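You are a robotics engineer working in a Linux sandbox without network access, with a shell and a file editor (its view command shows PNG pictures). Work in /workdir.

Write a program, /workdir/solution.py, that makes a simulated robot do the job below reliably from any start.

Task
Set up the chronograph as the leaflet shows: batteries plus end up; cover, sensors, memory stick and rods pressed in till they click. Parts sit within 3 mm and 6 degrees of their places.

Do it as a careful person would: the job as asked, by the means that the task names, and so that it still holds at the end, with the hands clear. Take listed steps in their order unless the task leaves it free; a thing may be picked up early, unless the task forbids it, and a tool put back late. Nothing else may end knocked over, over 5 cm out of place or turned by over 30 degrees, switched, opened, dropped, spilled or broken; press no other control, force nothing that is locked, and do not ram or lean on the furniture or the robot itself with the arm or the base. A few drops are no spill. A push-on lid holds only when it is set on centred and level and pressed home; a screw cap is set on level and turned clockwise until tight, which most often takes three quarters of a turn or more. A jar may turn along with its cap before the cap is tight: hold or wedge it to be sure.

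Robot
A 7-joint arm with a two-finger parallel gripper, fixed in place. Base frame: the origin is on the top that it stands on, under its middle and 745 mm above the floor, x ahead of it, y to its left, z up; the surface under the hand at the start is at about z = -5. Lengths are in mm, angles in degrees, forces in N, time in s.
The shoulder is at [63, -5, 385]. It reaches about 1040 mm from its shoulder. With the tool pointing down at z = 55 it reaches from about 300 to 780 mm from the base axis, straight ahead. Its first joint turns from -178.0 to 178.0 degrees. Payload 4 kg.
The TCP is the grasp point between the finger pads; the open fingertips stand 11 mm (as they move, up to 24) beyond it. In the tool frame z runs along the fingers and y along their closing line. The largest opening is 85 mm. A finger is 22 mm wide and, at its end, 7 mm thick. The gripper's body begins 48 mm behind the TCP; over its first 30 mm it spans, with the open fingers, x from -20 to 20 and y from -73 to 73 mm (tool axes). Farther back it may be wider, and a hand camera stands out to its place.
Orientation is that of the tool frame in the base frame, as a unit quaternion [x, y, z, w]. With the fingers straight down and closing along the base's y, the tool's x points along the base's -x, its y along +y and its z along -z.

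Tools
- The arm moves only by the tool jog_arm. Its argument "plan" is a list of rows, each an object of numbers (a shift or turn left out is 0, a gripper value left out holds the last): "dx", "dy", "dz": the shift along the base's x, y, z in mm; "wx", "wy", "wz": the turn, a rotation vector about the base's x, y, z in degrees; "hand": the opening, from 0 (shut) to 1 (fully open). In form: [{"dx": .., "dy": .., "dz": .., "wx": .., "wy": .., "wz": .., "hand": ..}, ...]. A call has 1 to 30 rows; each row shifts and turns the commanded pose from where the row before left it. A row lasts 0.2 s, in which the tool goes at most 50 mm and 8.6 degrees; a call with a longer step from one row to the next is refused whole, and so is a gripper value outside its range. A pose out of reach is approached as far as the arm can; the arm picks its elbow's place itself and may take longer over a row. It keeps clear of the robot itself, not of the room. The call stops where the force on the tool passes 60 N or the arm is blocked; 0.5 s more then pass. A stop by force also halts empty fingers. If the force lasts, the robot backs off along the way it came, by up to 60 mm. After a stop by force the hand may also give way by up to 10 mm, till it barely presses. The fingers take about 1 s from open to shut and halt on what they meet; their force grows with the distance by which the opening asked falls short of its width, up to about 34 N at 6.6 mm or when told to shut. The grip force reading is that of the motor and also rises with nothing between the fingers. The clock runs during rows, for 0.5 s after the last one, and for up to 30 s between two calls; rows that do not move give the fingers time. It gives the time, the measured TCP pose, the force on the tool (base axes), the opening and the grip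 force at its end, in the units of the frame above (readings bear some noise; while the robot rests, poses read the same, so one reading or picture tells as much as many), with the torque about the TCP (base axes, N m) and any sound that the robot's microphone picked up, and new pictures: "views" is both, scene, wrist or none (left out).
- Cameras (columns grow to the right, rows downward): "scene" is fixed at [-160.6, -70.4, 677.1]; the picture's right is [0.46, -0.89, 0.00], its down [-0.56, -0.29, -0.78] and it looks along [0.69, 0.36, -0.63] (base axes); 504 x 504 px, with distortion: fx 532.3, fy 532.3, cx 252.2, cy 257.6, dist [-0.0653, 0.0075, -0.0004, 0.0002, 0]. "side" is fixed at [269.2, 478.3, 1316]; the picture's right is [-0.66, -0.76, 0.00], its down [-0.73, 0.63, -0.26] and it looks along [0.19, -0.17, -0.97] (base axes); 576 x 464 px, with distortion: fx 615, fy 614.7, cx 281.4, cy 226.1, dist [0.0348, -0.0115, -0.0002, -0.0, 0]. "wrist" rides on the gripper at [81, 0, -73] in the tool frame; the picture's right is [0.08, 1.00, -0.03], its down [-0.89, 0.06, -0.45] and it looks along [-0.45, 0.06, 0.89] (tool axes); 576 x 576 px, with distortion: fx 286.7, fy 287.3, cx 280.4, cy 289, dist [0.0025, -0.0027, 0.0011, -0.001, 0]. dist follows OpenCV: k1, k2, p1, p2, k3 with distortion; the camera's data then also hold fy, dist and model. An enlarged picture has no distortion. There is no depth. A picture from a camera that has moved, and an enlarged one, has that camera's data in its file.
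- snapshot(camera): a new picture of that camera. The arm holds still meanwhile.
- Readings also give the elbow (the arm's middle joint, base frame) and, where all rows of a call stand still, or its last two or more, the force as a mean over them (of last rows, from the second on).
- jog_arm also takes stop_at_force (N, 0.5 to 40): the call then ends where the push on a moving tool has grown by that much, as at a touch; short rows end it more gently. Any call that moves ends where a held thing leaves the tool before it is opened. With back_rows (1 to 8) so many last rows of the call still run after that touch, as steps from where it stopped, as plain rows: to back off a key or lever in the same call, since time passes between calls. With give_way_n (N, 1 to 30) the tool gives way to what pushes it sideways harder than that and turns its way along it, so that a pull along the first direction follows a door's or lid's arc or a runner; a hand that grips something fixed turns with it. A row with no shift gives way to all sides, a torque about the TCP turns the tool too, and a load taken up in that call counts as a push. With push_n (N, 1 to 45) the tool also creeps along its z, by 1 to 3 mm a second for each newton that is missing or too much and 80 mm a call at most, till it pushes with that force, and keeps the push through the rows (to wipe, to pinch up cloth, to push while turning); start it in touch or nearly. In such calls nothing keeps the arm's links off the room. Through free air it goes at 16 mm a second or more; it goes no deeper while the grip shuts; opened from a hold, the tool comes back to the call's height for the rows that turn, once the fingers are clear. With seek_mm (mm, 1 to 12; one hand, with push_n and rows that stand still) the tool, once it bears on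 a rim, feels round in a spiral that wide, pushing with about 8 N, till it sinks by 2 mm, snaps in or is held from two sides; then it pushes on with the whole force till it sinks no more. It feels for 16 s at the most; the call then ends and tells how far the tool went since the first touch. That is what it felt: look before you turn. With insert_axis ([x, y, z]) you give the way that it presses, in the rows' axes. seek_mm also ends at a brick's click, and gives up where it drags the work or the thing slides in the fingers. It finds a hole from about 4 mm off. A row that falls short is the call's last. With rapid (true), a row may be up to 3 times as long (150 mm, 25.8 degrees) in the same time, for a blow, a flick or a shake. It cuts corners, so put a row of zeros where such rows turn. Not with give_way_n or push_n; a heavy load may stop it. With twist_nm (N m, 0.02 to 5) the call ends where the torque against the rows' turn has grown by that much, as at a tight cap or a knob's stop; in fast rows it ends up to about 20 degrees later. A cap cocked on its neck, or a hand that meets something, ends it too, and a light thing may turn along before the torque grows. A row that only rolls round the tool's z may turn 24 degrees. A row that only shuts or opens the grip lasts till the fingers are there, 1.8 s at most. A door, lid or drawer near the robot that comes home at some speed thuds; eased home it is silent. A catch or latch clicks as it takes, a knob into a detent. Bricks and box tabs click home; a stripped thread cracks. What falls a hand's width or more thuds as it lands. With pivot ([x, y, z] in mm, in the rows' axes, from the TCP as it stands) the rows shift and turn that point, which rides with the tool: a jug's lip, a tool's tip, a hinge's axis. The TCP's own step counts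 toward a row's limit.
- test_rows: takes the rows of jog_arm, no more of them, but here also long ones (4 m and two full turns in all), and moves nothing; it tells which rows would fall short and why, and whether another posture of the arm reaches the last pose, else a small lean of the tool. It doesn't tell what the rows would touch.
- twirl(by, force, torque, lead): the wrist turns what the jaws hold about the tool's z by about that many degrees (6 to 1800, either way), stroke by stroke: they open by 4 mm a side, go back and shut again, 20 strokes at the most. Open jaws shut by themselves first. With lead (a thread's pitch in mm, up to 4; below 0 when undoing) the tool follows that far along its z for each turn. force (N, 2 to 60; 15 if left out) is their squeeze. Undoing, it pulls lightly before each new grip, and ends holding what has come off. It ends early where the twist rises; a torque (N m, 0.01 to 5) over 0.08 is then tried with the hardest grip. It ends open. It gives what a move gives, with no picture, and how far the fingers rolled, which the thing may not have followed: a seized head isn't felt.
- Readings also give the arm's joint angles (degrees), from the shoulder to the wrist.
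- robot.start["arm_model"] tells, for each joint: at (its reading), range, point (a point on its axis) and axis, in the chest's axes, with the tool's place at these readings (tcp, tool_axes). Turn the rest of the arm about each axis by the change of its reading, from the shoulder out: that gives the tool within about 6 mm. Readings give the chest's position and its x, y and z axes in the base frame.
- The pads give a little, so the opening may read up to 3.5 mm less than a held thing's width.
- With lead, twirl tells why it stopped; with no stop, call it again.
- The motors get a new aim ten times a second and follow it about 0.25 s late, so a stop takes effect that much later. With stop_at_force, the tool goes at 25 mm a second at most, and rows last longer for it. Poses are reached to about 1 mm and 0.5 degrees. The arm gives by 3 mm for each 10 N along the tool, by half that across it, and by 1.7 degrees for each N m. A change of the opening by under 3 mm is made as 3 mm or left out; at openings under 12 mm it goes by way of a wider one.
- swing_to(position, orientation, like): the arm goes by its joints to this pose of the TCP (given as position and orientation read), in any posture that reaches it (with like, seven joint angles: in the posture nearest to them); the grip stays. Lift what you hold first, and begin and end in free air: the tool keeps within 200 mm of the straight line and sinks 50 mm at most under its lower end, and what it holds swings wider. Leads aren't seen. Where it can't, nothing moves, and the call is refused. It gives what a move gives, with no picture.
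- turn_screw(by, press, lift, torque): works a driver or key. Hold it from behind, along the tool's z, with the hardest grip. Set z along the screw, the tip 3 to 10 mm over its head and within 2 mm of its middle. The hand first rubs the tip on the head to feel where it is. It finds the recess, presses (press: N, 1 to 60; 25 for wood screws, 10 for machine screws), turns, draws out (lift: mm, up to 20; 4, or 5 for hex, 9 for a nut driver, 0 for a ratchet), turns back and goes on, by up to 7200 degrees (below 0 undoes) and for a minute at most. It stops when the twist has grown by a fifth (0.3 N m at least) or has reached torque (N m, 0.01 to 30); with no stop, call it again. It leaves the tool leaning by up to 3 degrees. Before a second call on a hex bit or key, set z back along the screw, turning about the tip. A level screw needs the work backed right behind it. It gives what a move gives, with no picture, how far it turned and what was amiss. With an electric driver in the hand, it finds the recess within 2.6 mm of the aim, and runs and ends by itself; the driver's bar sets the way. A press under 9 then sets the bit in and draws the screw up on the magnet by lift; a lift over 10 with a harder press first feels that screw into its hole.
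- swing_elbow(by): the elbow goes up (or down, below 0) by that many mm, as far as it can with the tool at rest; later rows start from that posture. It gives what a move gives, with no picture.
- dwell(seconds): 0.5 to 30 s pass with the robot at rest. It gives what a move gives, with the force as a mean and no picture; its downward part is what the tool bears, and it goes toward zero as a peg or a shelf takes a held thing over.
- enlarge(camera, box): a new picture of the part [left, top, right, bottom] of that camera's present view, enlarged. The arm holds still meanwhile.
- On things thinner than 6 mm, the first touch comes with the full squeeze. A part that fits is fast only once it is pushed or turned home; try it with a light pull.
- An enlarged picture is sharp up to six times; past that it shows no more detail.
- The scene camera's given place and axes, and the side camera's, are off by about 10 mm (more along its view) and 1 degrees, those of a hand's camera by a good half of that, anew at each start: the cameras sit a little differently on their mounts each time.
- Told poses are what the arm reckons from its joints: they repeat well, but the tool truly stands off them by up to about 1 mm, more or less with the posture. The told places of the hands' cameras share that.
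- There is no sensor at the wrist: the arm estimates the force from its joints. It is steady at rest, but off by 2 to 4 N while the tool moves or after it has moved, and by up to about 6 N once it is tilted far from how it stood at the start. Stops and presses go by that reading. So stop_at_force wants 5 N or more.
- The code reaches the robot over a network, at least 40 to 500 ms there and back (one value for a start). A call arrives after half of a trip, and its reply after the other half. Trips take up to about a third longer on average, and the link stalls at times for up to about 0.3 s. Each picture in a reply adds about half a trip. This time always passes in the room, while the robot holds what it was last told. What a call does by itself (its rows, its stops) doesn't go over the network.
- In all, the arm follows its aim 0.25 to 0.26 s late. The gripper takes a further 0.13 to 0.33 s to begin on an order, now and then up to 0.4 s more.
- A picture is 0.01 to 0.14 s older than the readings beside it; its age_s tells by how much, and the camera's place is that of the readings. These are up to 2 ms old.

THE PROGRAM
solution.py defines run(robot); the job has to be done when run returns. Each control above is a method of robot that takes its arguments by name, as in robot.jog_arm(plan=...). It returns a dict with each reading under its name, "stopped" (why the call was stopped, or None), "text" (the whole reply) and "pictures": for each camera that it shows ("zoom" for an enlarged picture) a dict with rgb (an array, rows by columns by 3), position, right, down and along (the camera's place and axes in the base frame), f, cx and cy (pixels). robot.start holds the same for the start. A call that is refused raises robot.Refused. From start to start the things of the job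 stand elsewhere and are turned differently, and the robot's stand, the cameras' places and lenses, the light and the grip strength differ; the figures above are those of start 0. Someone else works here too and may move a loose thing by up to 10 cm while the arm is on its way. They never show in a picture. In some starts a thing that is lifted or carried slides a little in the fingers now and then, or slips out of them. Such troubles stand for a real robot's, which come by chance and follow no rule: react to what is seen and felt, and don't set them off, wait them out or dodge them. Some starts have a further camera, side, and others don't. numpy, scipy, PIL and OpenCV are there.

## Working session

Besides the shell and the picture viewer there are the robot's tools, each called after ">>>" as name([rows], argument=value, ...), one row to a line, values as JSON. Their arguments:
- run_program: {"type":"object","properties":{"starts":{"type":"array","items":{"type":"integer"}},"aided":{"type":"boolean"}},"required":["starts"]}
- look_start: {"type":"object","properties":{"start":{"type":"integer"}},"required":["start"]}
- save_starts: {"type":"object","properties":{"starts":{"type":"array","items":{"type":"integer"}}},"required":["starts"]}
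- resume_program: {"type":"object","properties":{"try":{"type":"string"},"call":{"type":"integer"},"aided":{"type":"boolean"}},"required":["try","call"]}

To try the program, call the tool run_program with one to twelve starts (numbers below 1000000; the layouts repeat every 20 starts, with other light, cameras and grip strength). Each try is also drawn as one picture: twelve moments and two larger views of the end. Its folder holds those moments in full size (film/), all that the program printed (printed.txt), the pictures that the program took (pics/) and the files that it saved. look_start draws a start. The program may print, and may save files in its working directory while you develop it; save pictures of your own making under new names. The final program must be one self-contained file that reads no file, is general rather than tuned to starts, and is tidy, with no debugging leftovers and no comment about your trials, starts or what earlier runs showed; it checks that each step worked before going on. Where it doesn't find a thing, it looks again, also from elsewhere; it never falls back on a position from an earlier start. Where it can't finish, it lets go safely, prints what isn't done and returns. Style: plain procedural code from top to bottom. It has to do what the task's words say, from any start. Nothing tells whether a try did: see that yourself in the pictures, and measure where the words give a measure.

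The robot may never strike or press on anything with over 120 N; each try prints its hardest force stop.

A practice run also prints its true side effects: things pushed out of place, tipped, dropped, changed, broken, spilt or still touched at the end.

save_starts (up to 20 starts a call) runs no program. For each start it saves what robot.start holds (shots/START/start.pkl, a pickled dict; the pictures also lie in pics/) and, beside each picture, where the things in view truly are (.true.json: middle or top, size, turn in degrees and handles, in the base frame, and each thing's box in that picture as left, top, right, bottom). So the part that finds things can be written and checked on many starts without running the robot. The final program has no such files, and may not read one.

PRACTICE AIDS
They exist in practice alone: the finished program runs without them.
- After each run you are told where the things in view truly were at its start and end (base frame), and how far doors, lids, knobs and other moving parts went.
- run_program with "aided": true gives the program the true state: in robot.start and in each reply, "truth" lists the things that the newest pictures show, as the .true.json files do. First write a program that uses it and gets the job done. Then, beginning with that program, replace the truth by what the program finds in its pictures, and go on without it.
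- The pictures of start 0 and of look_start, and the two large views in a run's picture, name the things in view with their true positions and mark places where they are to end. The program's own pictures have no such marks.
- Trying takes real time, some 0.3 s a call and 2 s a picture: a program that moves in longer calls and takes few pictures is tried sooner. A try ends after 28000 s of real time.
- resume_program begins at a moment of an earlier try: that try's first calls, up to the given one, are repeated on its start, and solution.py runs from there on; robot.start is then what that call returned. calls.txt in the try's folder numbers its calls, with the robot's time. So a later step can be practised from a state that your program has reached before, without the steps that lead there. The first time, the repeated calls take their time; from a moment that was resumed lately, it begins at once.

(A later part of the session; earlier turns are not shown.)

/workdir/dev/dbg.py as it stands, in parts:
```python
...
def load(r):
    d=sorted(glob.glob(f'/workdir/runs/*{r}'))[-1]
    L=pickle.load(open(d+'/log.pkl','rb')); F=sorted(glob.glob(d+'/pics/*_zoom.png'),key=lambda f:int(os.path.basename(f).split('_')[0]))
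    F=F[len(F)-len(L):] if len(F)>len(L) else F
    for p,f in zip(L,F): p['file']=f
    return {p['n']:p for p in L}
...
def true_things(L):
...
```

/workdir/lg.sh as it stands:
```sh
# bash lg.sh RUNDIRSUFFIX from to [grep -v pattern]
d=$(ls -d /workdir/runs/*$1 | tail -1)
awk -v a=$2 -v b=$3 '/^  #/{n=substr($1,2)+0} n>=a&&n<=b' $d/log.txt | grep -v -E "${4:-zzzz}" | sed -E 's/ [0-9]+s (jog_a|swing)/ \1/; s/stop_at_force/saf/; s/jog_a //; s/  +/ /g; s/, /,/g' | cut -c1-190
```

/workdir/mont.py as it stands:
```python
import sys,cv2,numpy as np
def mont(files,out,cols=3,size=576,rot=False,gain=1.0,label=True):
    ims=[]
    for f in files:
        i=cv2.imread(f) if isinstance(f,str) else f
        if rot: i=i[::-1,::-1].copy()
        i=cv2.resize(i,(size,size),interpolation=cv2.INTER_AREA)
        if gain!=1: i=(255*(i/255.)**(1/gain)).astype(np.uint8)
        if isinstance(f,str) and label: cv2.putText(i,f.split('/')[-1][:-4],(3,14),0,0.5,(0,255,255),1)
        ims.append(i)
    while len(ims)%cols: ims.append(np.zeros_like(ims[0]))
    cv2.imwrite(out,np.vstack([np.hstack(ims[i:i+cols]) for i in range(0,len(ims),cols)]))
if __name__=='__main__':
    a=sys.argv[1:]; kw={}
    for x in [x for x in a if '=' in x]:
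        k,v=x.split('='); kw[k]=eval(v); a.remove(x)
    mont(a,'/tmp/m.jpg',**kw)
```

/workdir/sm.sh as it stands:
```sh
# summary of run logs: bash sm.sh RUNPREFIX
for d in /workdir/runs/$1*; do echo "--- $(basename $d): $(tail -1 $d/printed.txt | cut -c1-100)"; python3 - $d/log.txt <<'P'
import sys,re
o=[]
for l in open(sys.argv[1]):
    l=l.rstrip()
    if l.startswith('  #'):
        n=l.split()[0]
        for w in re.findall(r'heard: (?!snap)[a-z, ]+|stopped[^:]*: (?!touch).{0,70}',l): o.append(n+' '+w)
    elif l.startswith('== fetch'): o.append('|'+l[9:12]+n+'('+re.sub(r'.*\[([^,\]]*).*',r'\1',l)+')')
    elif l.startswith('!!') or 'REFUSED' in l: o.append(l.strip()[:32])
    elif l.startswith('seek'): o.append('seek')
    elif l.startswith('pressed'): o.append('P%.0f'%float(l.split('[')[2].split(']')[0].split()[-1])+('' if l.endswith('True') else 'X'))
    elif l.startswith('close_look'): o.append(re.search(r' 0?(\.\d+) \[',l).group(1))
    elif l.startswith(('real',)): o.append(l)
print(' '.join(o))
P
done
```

```bash
cd /workdir && cat dev/hooks.py && ls runs | tail -20 && cat dev/tru.py dev/ov.py dev/dbg.py
```

```text
# ======== development hooks
import pickle as _pk, time as _tm, re as _re
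np.set_printoptions(precision=2,suppress=True,linewidth=170)
NAMES={'chronograph base':'base','chronograph parts block':'block','chronograph leaflet':'leaflet','battery':'battery','battery cover':'cover','green sensor':'green sensor','red sensor':'red sensor','memory stick':'stick','screen rod':'rod','light screen':'screen'}
DBG={'n':0,'pics':[],'f':None,'truth':None,'tag':''}
def log(*a):
    if DBG['f'] is None: DBG['f']=open('log.txt','w')
    print(_re.sub(r'np.float\d+\((.*?)\)',r'\1',' '.join(map(str,a))),file=DBG['f'],flush=True)
class _Spy:
    def __init__(s,r): s.r=r; s.start=r.start; s.Refused=r.Refused
    def __getattr__(s,name):
        def call(**kw):
            try: r=getattr(s.r,name)(**kw)
            except s.Refused as e:
                log('   REFUSED',name,str(e)[:300],np.array(kw.get('like',0)),np.array(kw.get('position',0))); raise
            DBG['n']+=1
            if r.get('truth'): DBG['truth']=r['truth']
            if 'position' in r:
                std=('time_s','position','orientation','contact_force','mean force','torque','gripper_width','grasp_force','joint','elbow','chest')
                ex=[l[:200] for l in r['text'].split('\n') if not l.startswith(std)]
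                ex=[_re.sub('; the commanded pose.*','',l).replace('the force on the tool changed by as much as was asked','touch') for l in ex]
                o={k:v for k,v in kw.items() if k not in('plan','position','orientation','like','insert_axis')}
                if 'plan' in kw: o['d']=[round(sum(x.get(k,0) for x in kw['plan']),1) for k in('dx','dy','dz')]
                log('  #%d %.0fs'%(DBG['n'],r['time_s']),name[:5],*[f'{k}={v}' for k,v in o.items()],'->',r['position'],'F',r['contact_force'],'w',r['gripper_width'],*(['q',np.round(r['joint angles']).astype(int)] if name=='swing_to' else []),*ex)
            return r
        return call
_take=take
def take(box):
    import inspect
    p=_take(box)
    tag='/'.join(f.function for f in inspect.stack(0)[1:4] if f.function not in('zoom','<listcomp>','w'))
    d={k:v for k,v in p.items() if k not in('tone','slopes','rgb','hand')}
    d.update(n=DBG['n'],tag=tag,truth=DBG['truth'],state=_pk.loads(_pk.dumps({k:v for k,v in job.items() if k not in('robot','lens','slopes','slopes of')})))
    p['n']=DBG['n']
    DBG['pics'].append(d); log('  #%d pic'%DBG['n'],tag)
    return p
_run=run
def run(robot):
    t=_tm.time()
    try: _run(_Spy(robot))
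    finally:
        _pk.dump(DBG['pics'],open('log.pkl','wb')); log('real',round(_tm.time()-t),'cpu',round(_tm.process_time()))
009_start27
009_start28
009_start29
010_start30
010_start31
010_start32
010_start33
010_start34
010_start35
010_start36
010_start37
010_start38
010_start39
011_start20
011_start21
012_start21
012_start22
012_start23
012_start24
013_start20
# changes of true poses of big things over a run: python3 dev/tru.py RUN [names]
exec(open('/workdir/dev/dbg.py').read())
L=load(sys.argv[1]); last={}
for n,p in L.items():
    for t in p['truth'] or []:
        k=NAMES.get(t['name'])
        if k in (sys.argv[2:] or ('leaflet','base')):
            v=np.r_[t['centre'],t['yaw'],t['tilt']]
            if k not in last or np.abs(v-last[k][0]).max()>1.5: print(k,'after',last.get(k,(0,0))[1],'at',n,p['tag'],v); last[k]=(v,n)
            last[k]=(last[k][0],n)
# overlay: python3 dev/ov.py RUN n n ... [cols= size=]; draws all known things (held in hand) on pictures
exec(open('/workdir/dev/dbg.py').read())
kw={}; ims=[]
for a in sys.argv[1:]:
    if '=' in a: k,v=a.split('='); kw[k]=eval(v)
    elif not a.isdigit(): L=load(a); name=a
    else:
        p=use(L[int(a)]); items=[(t,job['tool']@job['in hand'] if t is job['held'] else t['pose']) for t in job['things']]
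        im=draw(p,items); cv2.putText(im,name[-4:]+' '+a,(3,20),0,0.7,(0,255,255),2); ims.append(im)
mont(ims,'/tmp/m.jpg',**{**dict(cols=3,size=500,gain=1),**kw})
import pickle,sys,glob,os
sys.path.insert(0,'/workdir')
for f in sorted(glob.glob('/workdir/src/*.py')): exec(compile(open(f).read(),f,'exec'))
from mont import mont
np.set_printoptions(precision=2,suppress=True,linewidth=170)
NAMES={'chronograph base':'base','chronograph parts block':'block','chronograph leaflet':'leaflet','battery':'battery','battery cover':'cover','green sensor':'green sensor','red sensor':'red sensor','memory stick':'stick','screen rod':'rod','light screen':'screen'}
def prep(p):
    p=dict(p); p['told']=told_camera(p); p.setdefault('hand',[]); p['tone']=np.log(p['rgb'].astype(np.float32)+14); return p
def draw(pic,items,gain=1.5):
    im=(255*(pic['rgb'][:,:,::-1]/255.)**(1/gain)).astype(np.uint8).copy()
    for th,pose in items:
        e=seen_edges(pic,th,np.linalg.inv(camera(pic))@scaled(th['kind'],pose))
        for q in e['places']: cv2.circle(im,tuple((q*16).astype(int)),20,(255,0,255),-1,cv2.LINE_AA,4)
    return im
def load(r):
    d=sorted(glob.glob(f'/workdir/runs/*{r}'))[-1]
    L=pickle.load(open(d+'/log.pkl','rb')); F=sorted(glob.glob(d+'/pics/*_zoom.png'),key=lambda f:int(os.path.basename(f).split('_')[0]))
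    F=F[len(F)-len(L):] if len(F)>len(L) else F
    for p,f in zip(L,F): p['file']=f
    return {p['n']:p for p in L}
def use(p):
    p=dict(p); p['rgb']=cv2.imread(p['file'])[:,:,::-1].copy(); job.update(pickle.loads(pickle.dumps(p['state'])))
    p=prep(p); p['hand']=hand_boxes(); return p
def true_things(L):
    T={}
    for p in L.values():
        if p['tag'].startswith('survey'):
            for t in p['truth']:
                if t['name'] in NAMES: T[(t['name'],tuple(t['centre']))]=t
    out=[]
    for t in T.values():
        k=NAMES[t['name']]; pose=shift(*t['centre'])@turn('z',t['yaw'])
        if any(o['kind']==k and length(o['pose'][:3,3]-pose[:3,3])<5 for o in out): continue
        if k=='leaflet': pose=pose@turn('x',54)
        out.append({'kind':k,'pose':pose,'t':t})
    return out
```

```bash
cd /workdir && bash sm.sh 012; for r in 011_start20 011_start21 012_start21 012_start22 012_start23; do echo $r; grep -E "^(== fetch|creep err.*rim|touch|push|seek|pressed|SEATED|!! NOT)" runs/$r/log.txt | sed -E 's/  +/ /g; s/\[ /[/' | awk '/== fetch/{printf "\n%s %s:", $3,$4; next} /creep/{next} {gsub(/\[/,"");gsub(/\]/,""); if ($1=="touch"||$1=="push"||$1=="seek"||$1=="pressed") printf " %s(%s %s %s)", $1,$2,$3,$4; else printf " %s",$0}'; echo; done
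```

```text
--- 012_start21: The chronograph is set up.
|bat#54(1.6) .44 .48 |bat#75(1.9) .43 .52 |bat#97(1.7) .44 .5 |cov#119(2.0) .67 P9 .34 |gre#152(6.4) .47 P28 .47 |red#193(1.8) .55 P30 .48 |sti#231(2.8) .59 seek !! insert failed seek !! insert failed seek !! insert failed seek P16X P16X .55 !! NOT SEATED stick True False |rod#321(2.2) .35 P36 .44 |rod#359(1.7) .35 P31 .44 |rod#395(1.7) .33 P32 .42 |rod#432(1.7) .35 P30 .38 |scr#469(3.3) .63 .18 .47 |scr#495(1.7) .0 !! find_again screen |scr#506(1.8) .64 .22 .42 real 905 cpu 66
--- 012_start22: The chronograph is set up.
|bat#54(2.7) .42 .34 |bat#75(2.0) .43 .46 |bat#96(2.0) .41 .49 |cov#117(12.5) .64 !! put_aside 48 |cov#133(1.9) .53 P15 .21 |gre#167(1.7) .56 P36 .51 |red#204(1.7) .51 P26 .49 |sti#240(3.5) .56 !! put_aside 48 |sti#258(1.8) .43 .63 |rod#282(2.5) .36 .39 |rod#308(1.7) .35 P14 .4 |rod#344(2.0) .33 !! put_aside 48 |rod#361(1.6) .33 #382 stopped in row 6: it sank and bears again, or is held from two sides seek .32 |rod#385(1.6) .3 .31 |scr#410(1.8) .63 .24 |scr#434(1.7) .65 .28 real 681 cpu 65
--- 012_start23: The chronograph is set up.
|bat#53(1.7) .43 .44 |bat#76(2.0) .49 .52 |bat#97(1.9) .52 .52 |cov#118(1.9) .72 P24X P21X .29 .41 .27 !! NOT SEATED cover False False |gre#171(10.4) .45 !! grasp failed 40.8 28.50963794 !! find_again green sensor |gre#183(10.4) .47 !! grasp failed 40.8 28.50963794 !! find_again green sensor |gre#194(10.3) .49 !! grasp failed 40.4 28.50963794 !! find_again green sensor |gre#205(9.7) .53 !! put_aside 48 |gre#222(1.8) .48 P30 .38 |red#259(1.7) .45 P16 .5 |sti#297(2.8) .6 .66 |rod#323(2.6) .38 seek P28 .41 |rod#362(1.7) .4 P20 .42 |rod#396(1.7) .38 P24 .41 |rod#432(1.6) .4 P23 .4 |scr#467(3.4) .66 .23 |scr#490(1.8) .0 !! find_again screen |scr#527(2.6) .69 .38 real 801 cpu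 83
--- 012_start24: Not done: cover, green sensor, red sensor, stick, rod, rod, rod, rod, screen, screen
REFUSED swing_to it found no way |bat#78(2.0) .42 .51 |bat#101(1.9) .51 .57 |bat#123(1.8) .43 .57 |cov#150(16.8) .67 !! grasp failed 32.0 35.82458226 !! find_again cover |cov#161(26.0) .52 !! grasp failed 53.1 35.82458226 !! find_again cover |cov#178(23.7) .67 !! put_aside 48 !! put_aside 48 real 328 cpu 63
011_start20

battery (30,:
battery (30,:
battery (30,:
battery (30,:
battery (30,: touch(0.37 0.29 -0.19) SEATED battery True True
battery (0,: touch(-0.48 -0.04 -0.09) SEATED battery True True
battery (-30,: touch(0.93 0.03 27.71) seek(0.23 0.83 -0.29) SEATED battery True True
cover (0,: touch(0.9 -0.02 4.04) seek(1.2 -0.52 0.64) push(1.3 -0.22 0.34) touch(0.01 0.87 0.8) pressed(-0.19 0.97 -0.9) SEATED cover True True
green sensor: touch(-0.89 0.07 1.43) push(-0.79 0.17 0.23) SEATED green sensor True True
red sensor:
red sensor: touch(-0.04 -0.15 11.63) seek(-1.64 -3.15 8.43) touch(-0.28 0.06 11.66) seek(-1.08 -4.24 12.36) touch(-0.55 -0.28 12.15) seek(1.25 -3.88 6.75) push(1.15 -3.78 6.35) touch(-0.3 0.65 8.8) pressed(-0.5 -0.65 1.5) SEATED red sensor True True
stick (55,: touch(-0.29 0.08 10.19) seek(-0.89 0.78 0.09) push(-0.69 0.78 -0.71) SEATED stick True True
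rod (115,: touch(-0.28 -0.02 1.57) push(-0.18 0.18 1.37) touch(0.22 1.2 0.99) pressed(0.52 1.6 -0.41) SEATED rod True True
rod (115,: touch(0.06 -0.82 1.47) push(0.36 -0.42 1.37) touch(0.03 0.87 1.29) pressed(0.63 0.77 -0.41) SEATED rod True True
rod (-115,: touch(-0.16 0.22 1.17) push(0.24 0.52 0.97) touch(0.94 1.22 1.29) pressed(1.74 2.92 -0.31) SEATED rod True True
rod (-115,:
011_start21

012_start21

battery (-30,: touch(-0.17 0.42 0.33) SEATED battery True True
battery (0,: touch(0.01 0.3 0.13) SEATED battery True True
battery (30,: touch(-0.19 -0.19 -0.27) SEATED battery True True
cover (0,: touch(0.35 0.42 5.07) push(1.45 2.22 4.77) touch(0.4 -0.08 2.98) pressed(0.2 -0.28 1.58) SEATED cover True True
green sensor: touch(-0.2 0.12 2.33) push(-0.3 0.62 2.03) touch(0.39 0.68 3.99) pressed(0.59 0.18 2.79) SEATED green sensor True True
red sensor: touch(-0.4 0.18 2.86) push(-0.2 0.18 2.46) touch(0.37 0.37 3.89) pressed(-0.13 -0.23 2.79) SEATED red sensor True True
stick (55,: touch(1.21 0.08 11.91) push(1.21 0.08 7.81) seek(0.91 0.58 7.51) touch(0.5 0.57 11.42) push(1. 0.47 7.22) seek(0.1 0.57 7.22) touch(0.29 0.54 11.71) push(0.89 0.44 7.41) seek(0.39 0.74 7.61) touch(0.73 0.38 11.6) push(0.83 0.08 7.3) seek(-1.27 2.08 5.2) touch(1.33 -0.02 7.24) pressed(1.63 0.38 6.74) touch(0.53 0.18 7.04) pressed(1.13 1.48 6.74) !! NOT SEATED stick True False
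rod (-115,: touch(-0.44 0.52 1.55) push(-0.44 0.72 1.35) touch(0.59 0.04 2.83) pressed(0.39 0.94 1.63) SEATED rod True True
rod (-115,: touch(-0.02 0.23 1.35) push(0.08 0.73 1.15) touch(0.36 0.43 3.23) pressed(0.96 1.53 1.73) SEATED rod True True
rod (115,: touch(-0.07 0.09 2.65) push(0.33 0.49 2.55) touch(0.74 0.06 2.93) pressed(1.74 0.36 1.33) SEATED rod True True
rod (115,: touch(0.18 0.39 3.57) push(0.78 1.39 3.37) touch(1.1 0.09 2.93) pressed(3.7 1.49 1.43) SEATED rod True True
screen (-115,: touch(0.72 0.59 2.43) SEATED screen True True
screen (115,:
screen (115,: touch(0.71 0.58 2.08) SEATED screen True True
012_start22

battery (-30,: touch(0.3 0.45 0.3) SEATED battery True True
battery (0,: touch(0.37 0.05 0.3) SEATED battery True True
battery (30,: touch(0.24 0.71 0.2) SEATED battery True True
cover (0,: touch(0.88 -0.23 -2.2)
cover (0,: touch(-0.35 -0.03 3.63) push(0.55 0.57 0.83) touch(0.39 0.02 -0.12) pressed(0.59 0.12 -1.82) SEATED cover True True
green sensor: touch(0.27 0.28 2.16) push(0.37 0.48 1.96) touch(0.1 0.02 1.08) pressed(0.2 0.22 -0.62) SEATED green sensor True True
red sensor: touch(0.31 0.16 2.73) push(0.61 -0.04 2.53) touch(0.34 0.24 0.68) pressed(0.24 0.14 -0.72) SEATED red sensor True True
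stick (55,: touch(0.26 -0.18 -0.48)
stick (55,: touch(0.61 0.01 3.57) push(0.51 0.01 -0.13) SEATED stick True True
rod (-115,: touch(-0.02 -0.08 1.83) push(0.48 0.62 0.73) SEATED rod True True
rod (-115,: touch(-0.09 -0.35 1.53) push(0.71 0.95 1.13) touch(0.91 0.35 -0.14) pressed(0.21 1.05 -1.64) SEATED rod True True
rod (115,: touch(0.63 -0.9 0.03)
rod (115,: touch(-0.41 0.03 22.4) push(1.99 1.13 22.1) seek(1.99 -0.37 -1.8) SEATED rod True True
rod (115,: touch(0.05 -0.05 1.53) push(0.85 0.85 0.23) SEATED rod True True
screen (-115,: touch(0.23 0.23 2.23) SEATED screen True True
screen (115,: touch(-0.09 0.25 1.55) SEATED screen True True
012_start23

battery (-30,: touch(0.22 0.02 -0.2) SEATED battery True True
battery (0,: touch(0.19 0.15 0.39) SEATED battery True True
battery (30,: touch(-0.01 0.5 -0.3) SEATED battery True True
cover (0,: touch(0.4 0.24 5.31) push(2.4 1.74 4.91) touch(0.54 -0.05 6.06) pressed(0.44 -0.25 5.36) touch(0.14 -0.45 5.96) pressed(-0.66 -1.15 5.06) !! NOT SEATED cover False False
green sensor:
green sensor:
green sensor:
green sensor: touch(0.63 -0.32 0.26)
green sensor: touch(0.27 0.19 3.16) push(0.27 0.39 2.96) touch(0.68 0.72 3.01) pressed(0.38 0.72 1.71) SEATED green sensor True True
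red sensor: touch(0.22 0.71 2.45) push(0.42 0.91 2.05) touch(-0.13 -0.23 3.11) pressed(-0.53 -0.43 1.91) SEATED red sensor True True
stick (55,: touch(-0.06 0.13 5.81) push(0.24 0.13 1.01) SEATED stick True True
rod (-115,: touch(-0.84 -0.41 20.8) push(-0.54 -0.11 20.8) seek(0.66 0.19 0.9) touch(0.47 0.37 1.88) pressed(0.97 2.07 0.38) SEATED rod True True
rod (-115,: touch(-0.05 0.44 2.6) push(-0.05 0.64 2.4) touch(0.31 0.6 2.08) pressed(0.61 0. 0.58) SEATED rod True True
rod (115,: touch(-0.59 0.44 1.1) push(0.71 0.44 0.9) touch(0.21 0.05 1.98) pressed(1.81 0.05 0.28) SEATED rod True True
rod (115,: touch(-0.08 0.37 21.19) push(0.52 0.47 0.99) touch(0.7 0.14 1.98) pressed(1.8 0.24 0.48) SEATED rod True True
screen (-115,: touch(-0.08 -0.53 2.14) SEATED screen True True
screen (115,:
screen (115,: touch(0.39 -0.47 2.56) SEATED screen True True
```

View /workdir/start0/pics/000_scene.png

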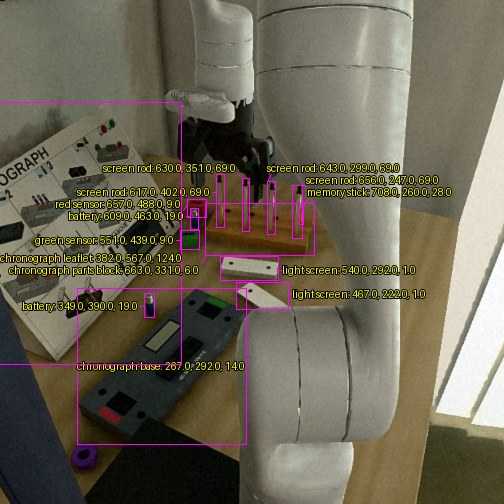

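```bash
cd /workdir && bash lg.sh 012_start24 149 215
```

```text
 #149 d=[-0.1,-0.1,60.0] -> [293.4,196.5,130.1] F [-0.3,0.1,0.4] w 23.2
 #150 pic close_look/sits_right
close_look battery 0.57 [ 0.67 -0.22 -0. 0. 0. -0. ]
SEATED battery True True
== fetch cover (0,22) [16.8,17.1,18.2]
 #151 d=[0,0,0] -> [293.4,196.4,129.9] F [-0.3,-0.1,0.4] w 50.4
 #152 swing -> [193.3,141.0,97.4] F [-0.5,0.7,1.7] w 50.4 q [ 15 44 -14 136 -8 21 65]
 #153 pic close_look/fetch
close_look cover 0.67 [-0.26 -0.18 0. 0. 0. -0.02]
 #154 saf=12 d=[-17.2,1.7,-39.2] -> [176.5,142.7,57.7] F [0.7,0.5,1.8] w 50.4
 #155 saf=12 d=[-7.1,0.7,-14.3] -> [169.0,143.7,43.6] F [0.3,0.5,1.5] w 50.4
 #156 saf=12 d=[-2.0,-0.0,-5.7] -> [167.4,143.3,37.5] F [0.6,1.1,2.5] w 50.4
creep err [ 0.38 -0.39 -0.43 -0.03 0.12 0.1 ]
 #157 d=[0,0,0] -> [167.3,142.8,40.7] F [2.3,-0.6,9.8] w 32.0
!! grasp failed 32.0 35.82458226969362
 #158 d=[0,0,0] -> [166.4,142.5,43.7] F [0.9,-0.2,0.8] w 49.9
 #159 d=[26.9,-1.6,53.6] -> [194.5,142.1,91.6] F [0.6,0.6,1.5] w 49.9
!! find_again cover
 #160 swing -> [211.9,175.5,277.8] F [-0.5,-0.7,1.4] w 49.9 q [ 42 1 -7 133 0 46 11]
 #161 pic look_at/find_again
 merit 0.65 [-11.42 -0.44 0. 0. 0. 2.83]
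== fetch cover (0,22) [26.0,27.9]
 #162 d=[0,0,0] -> [212.0,175.4,277.6] F [-0.5,-0.5,1.4] w 75.9
 #163 swing -> [185.4,169.1,67.2] F [-0.9,0.8,2.0] w 75.9 q [ 34 75 -32 96 26 77 139]
 #164 pic close_look/fetch
close_look cover 0.52 [ 0.05 0.86 -0. 0. 0. -0.05]
 #165 saf=12 d=[-21.1,-28.4,-23.4] -> [164.3,140.6,43.7] F [-0.6,1.0,2.3] w 75.9
 #166 saf=12 d=[-7.7,-10.9,-8.7] -> [156.2,129.6,34.9] F [0.3,1.6,2.2] w 75.9
 #167 saf=12 d=[-2.5,-4.0,-3.2] -> [154.4,125.4,31.6] F [-0.7,1.9,2.5] w 75.9
creep err [ 0.71 -0.16 -0.09 0.22 -0.03 -0.29]
 #168 d=[0,0,0] -> [154.2,125.6,32.3] F [-1.2,2.3,4.6] w 53.1
!! grasp failed 53.1 35.82458226969362
 #169 d=[0,0,0] -> [154.3,125.7,31.8] F [-1.2,0.5,3.2] w 75.9
 #170 d=[30.9,44.2,35.4] -> [184.5,169.2,67.8] F [-1.0,0.2,1.7] w 75.9
!! find_again cover
 #171 swing -> [162.3,195.2,277.3] F [1.2,-0.7,1.4] w 75.9 q [ 55 -1 -6 135 0 46 29]
 #172 pic look_at/find_again
 merit 0.2 [ 5.07 3.16 -0. 0. 0. -4.51]
 #173 swing -> [224.6,139.3,277.4] F [-0.9,-0.2,2.0] w 75.9 q [ 42 -2 3 136 0 46 -9]
 #174 pic look_at/find_again
 merit 0.18 [ 5.1 1.99 0. 0. 0. -4.37]
 #175 swing -> [226.9,96.1,277.6] F [0.4,0.3,0.3] w 75.9 q [ 14 -4 -14 138 -2 46 -27]
 #176 pic look_at/<lambda>
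candidates cover 1 [(0.61,[146,85,11])]
 #177 swing -> [202.4,147.6,277.6] F [0.6,-0.8,1.3] w 75.9 q [ 38 -3 -8 136 0 46 14]
 #178 pic look_at/search
candidates cover 1 [(0.59,[146,85,11])]
== fetch cover (0,22) [23.7,24.1,24.4]
 #179 d=[0,0,0] -> [202.6,147.5,277.7] F [0.5,-0.9,1.3] w 75.9
 #180 swing -> [199.9,118.6,76.3] F [0.0,1.9,1.6] w 75.9 q [ 47 62 17 110 -17 61 -148]
 #181 pic close_look/fetch
close_look cover 0.67 [-0.08 0.43 -0. 0. 0. -0.01]
 #182 saf=12 d=[-28.0,-16.7,-27.8] -> [171.3,101.4,48.7] F [0.4,0.8,1.5] w 75.9
 #183 saf=12 d=[-9.9,-6.1,-10.9] -> [161.9,95.3,37.3] F [-0.4,0.7,2.1] w 75.9
 #184 saf=12 d=[-4.4,-2.3,-3.4] -> [157.6,91.7,34.1] F [0.1,1.2,0.8] w 75.9
creep err [ 0.1 -1.26 0.2 -0. -0.4 0.03]
 #185 d=[0,0,0] -> [156.7,92.2,36.8] F [-0.8,0.0,9.7] w 43.7
 #186 saf=35 d=[0.0,0.0,8.0] -> [157.2,92.4,41.7] F [-0.3,0.4,0.9] w 41.6
 #187 d=[25.7,15.7,26.3] -> [183.0,108.0,68.1] F [-1.3,1.4,0.4] w 41.6
 #188 pic check_in_hand/mount
 first 0.07 [-0.01 0.08 -0.01 0.03 0.01 0.01 -1.9 -0.3 ]
in_hand cover 0.25 [ 8.38 -0.82 -0.8 -0.62 -14.47 -1.08] 21.8
!! put_aside 48
!! put_aside 48
 #189 swing -> [258.7,80.8,280.3] F [0.1,-0.5,0.5] w 41.2 q [ 27 -2 5 136 0 47 -112]
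 #190 pic look_at/run
real 328 cpu 63
```

```bash
cd /workdir && python3 dev/ov.py 012_start24 153 161 188 cols=3 size=480 && python3 - <<'P'
import json,glob
for s in (2,3,4,11):
    f=glob.glob(f'/workdir/runs/0*_start{20+s}/log.pkl')[0]
    import pickle
    exec(open('/workdir/dev/dbg.py').read())
    L=load(f.split('/')[-2])
    print(s,[(t['kind'][:3],*np.round(t['t']['centre'][:2]).astype(int).tolist(),round(t['t']['yaw'])) for t in true_things(L) if t['kind'] not in('rod','stick')])
P
```

```text
Traceback (most recent call last):
  File "<stdin>", line 6, in <module>
  File "<string>", line 16, in load
IndexError: list index out of range
```

View /tmp/m.jpg

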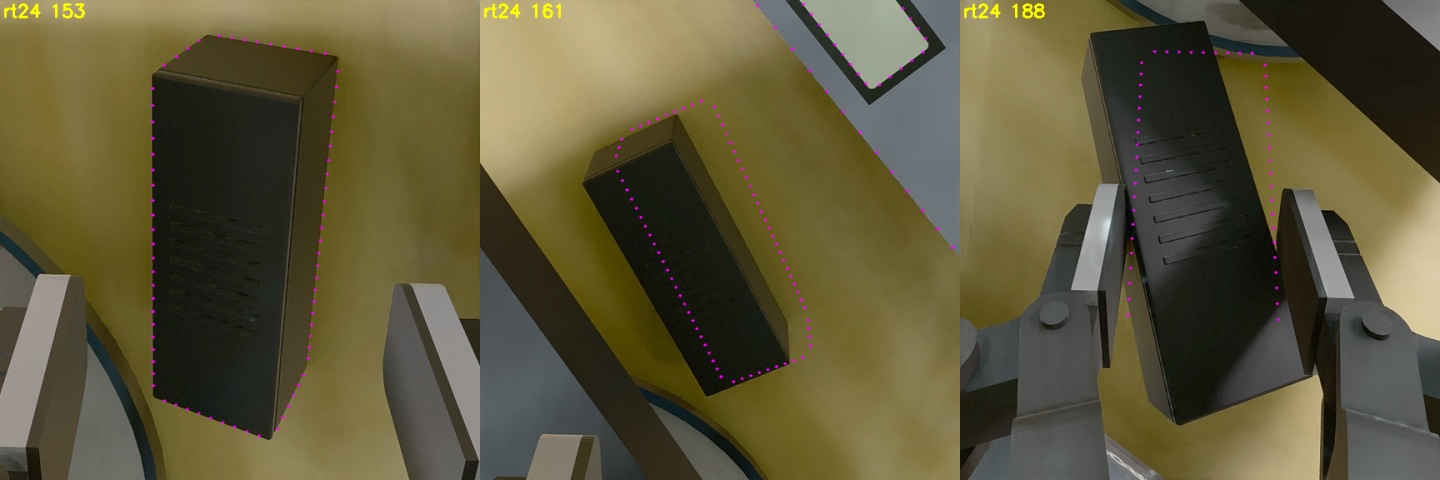

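```bash
cd /workdir && grep -B3 -A2 REFUSED runs/012_start24/log.txt | cut -c1-330; grep -A16 STOCK runs/012_start21/log.txt | grep -E "screen|STOCK"; grep -A16 STOCK runs/012_start23/log.txt | grep -E "screen|STOCK|leafl"; cat dev/t_plan.py
```

```text
  #54 pic look_at/search
candidates battery 1 []
  #55 136s swing -> [216.7, 454.5, 347.6] F [0.9, -0.2, 0.1] w 85.1 q [ 49  20 -33  99  20  52 150]
   REFUSED swing_to it found no way there; nothing moved [ 79.55  15.68 -15.    82.78  17.99  75.92 112.75] [124.03 459.24 448.43]
  #56 138s swing -> [276.9, 412.0, 340.5] F [1.0, -1.2, 1.1] w 85.1 q [ 18  29 -65 102  37  55 144]
  #57 pic look_at/search
STOCK None 0.980756000730387 -11.875833283128644 [-1.06 -3.21  0.05 -0.16 -0.42 -0.32]
   screen [457.85 354.15  -5.01] 95
   screen [457.82 354.15  -5.01] -85
STOCK None 0.9503212649214752 -3.91420047147289 [-4.   -3.94 -5.14  0.47 -0.79 -0.16]
   leaflet [580.32 202.48 125.98] -31
   screen [ 445.05 -217.73    2.74] -34
   screen [ 445.02 -217.71    2.74] -34
exec(open('/workdir/dev/dbg.py').read())
import time
def add(k,P,on=None,d=0):
    claim(k,P); t=new_thing(k,P,on,d); job['base']=t if k=='base' else job.get('base'); return t
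def things(k): return [t for t in job['things'] if t['kind']==k]
def setup(s):
    L=load(f'0[01][09]_start{s}'); T=true_things(L); job.update(L[max(L)]['state']); job.update(pickle.load(open(f'/tmp/cal{s}.pkl','rb')))
    job.update({'things':[],'ground':[np.zeros(2)],'leaflet scale':1.03,'held':None})
    g=lambda k:[t for t in T if t['kind']==k]
    if not g('leaflet'): T.append({'kind':'leaflet','pose':shift(498,563,125)@turn('z',-1)@turn('x',54)})
    r=np.array([t['pose'][:3,3] for t in g('rod')]); st=g('stick')[0]['pose'][:3,3]; d=length((r-st)[:,:2]); 
    P=shift(*r.mean(0)[:2],job['table']+12*job['scale'])@turn('z',bearing(r[d.argmax()]-r[d.argmin()])-90)@shift(27.5*job['scale'])
    blk=add('block',P)
    for t in T:
        k=t['kind']
        if k=='block': continue
        if k!='leaflet': t['pose'][2,3]=job['table']+size_of(k)[2]/2+{'rod':4,'stick':12}.get(k,0)*job['scale']
        add(k,t['pose'],blk if k in('rod','stick') else None,{'rod':20,'stick':12}.get(k,0))
if __name__=='__main__':
  for s in eval(sys.argv[1]):
    setup(s); o=[]; t0=time.time()
    for kind,step in STEPS.items():
        for seat in sorted(step['seats'],key=lambda seat:length(seat_pose(kind,seat)[:2,3]-SHOULDER[:2])):
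            part=max([t for t in things(kind) if t['on'] is not things('base')[0]],key=lambda t:abs(length(t['pose'][:2,3]-SHOULDER[:2])-450))
            P=plans(part,seat)
            if not P: o.append(kind[:3]+' NONE')
            else:
                p=P[0]; g=np.linalg.inv(p['in hand']); tilt=round(np.degrees(np.arcsin(g[2,0])))
                if p['cost']>5: o.append(f"{kind[:3]} t{tilt} c{p['cost']:.1f} n{len(P)} pl{p['opening']-p['width']:.0f}"+(f" ROUGH at{g[:3,3].round()} turn{gap(part['pose'],p['tool']@p['in hand'])[3:].round()} spots{(job.update(held=part),free_spots(part),job.update(held=None))[1].reshape(-1,4,4)[::12,:2,3].round().tolist()} q{p['joints'].round()}" if p['rough'] else ''))
            part['pose']=seat_pose(kind,seat); part['on']=things('base')[0]
    print(s,'; '.join(o),round(time.time()-t0),flush=True)
```

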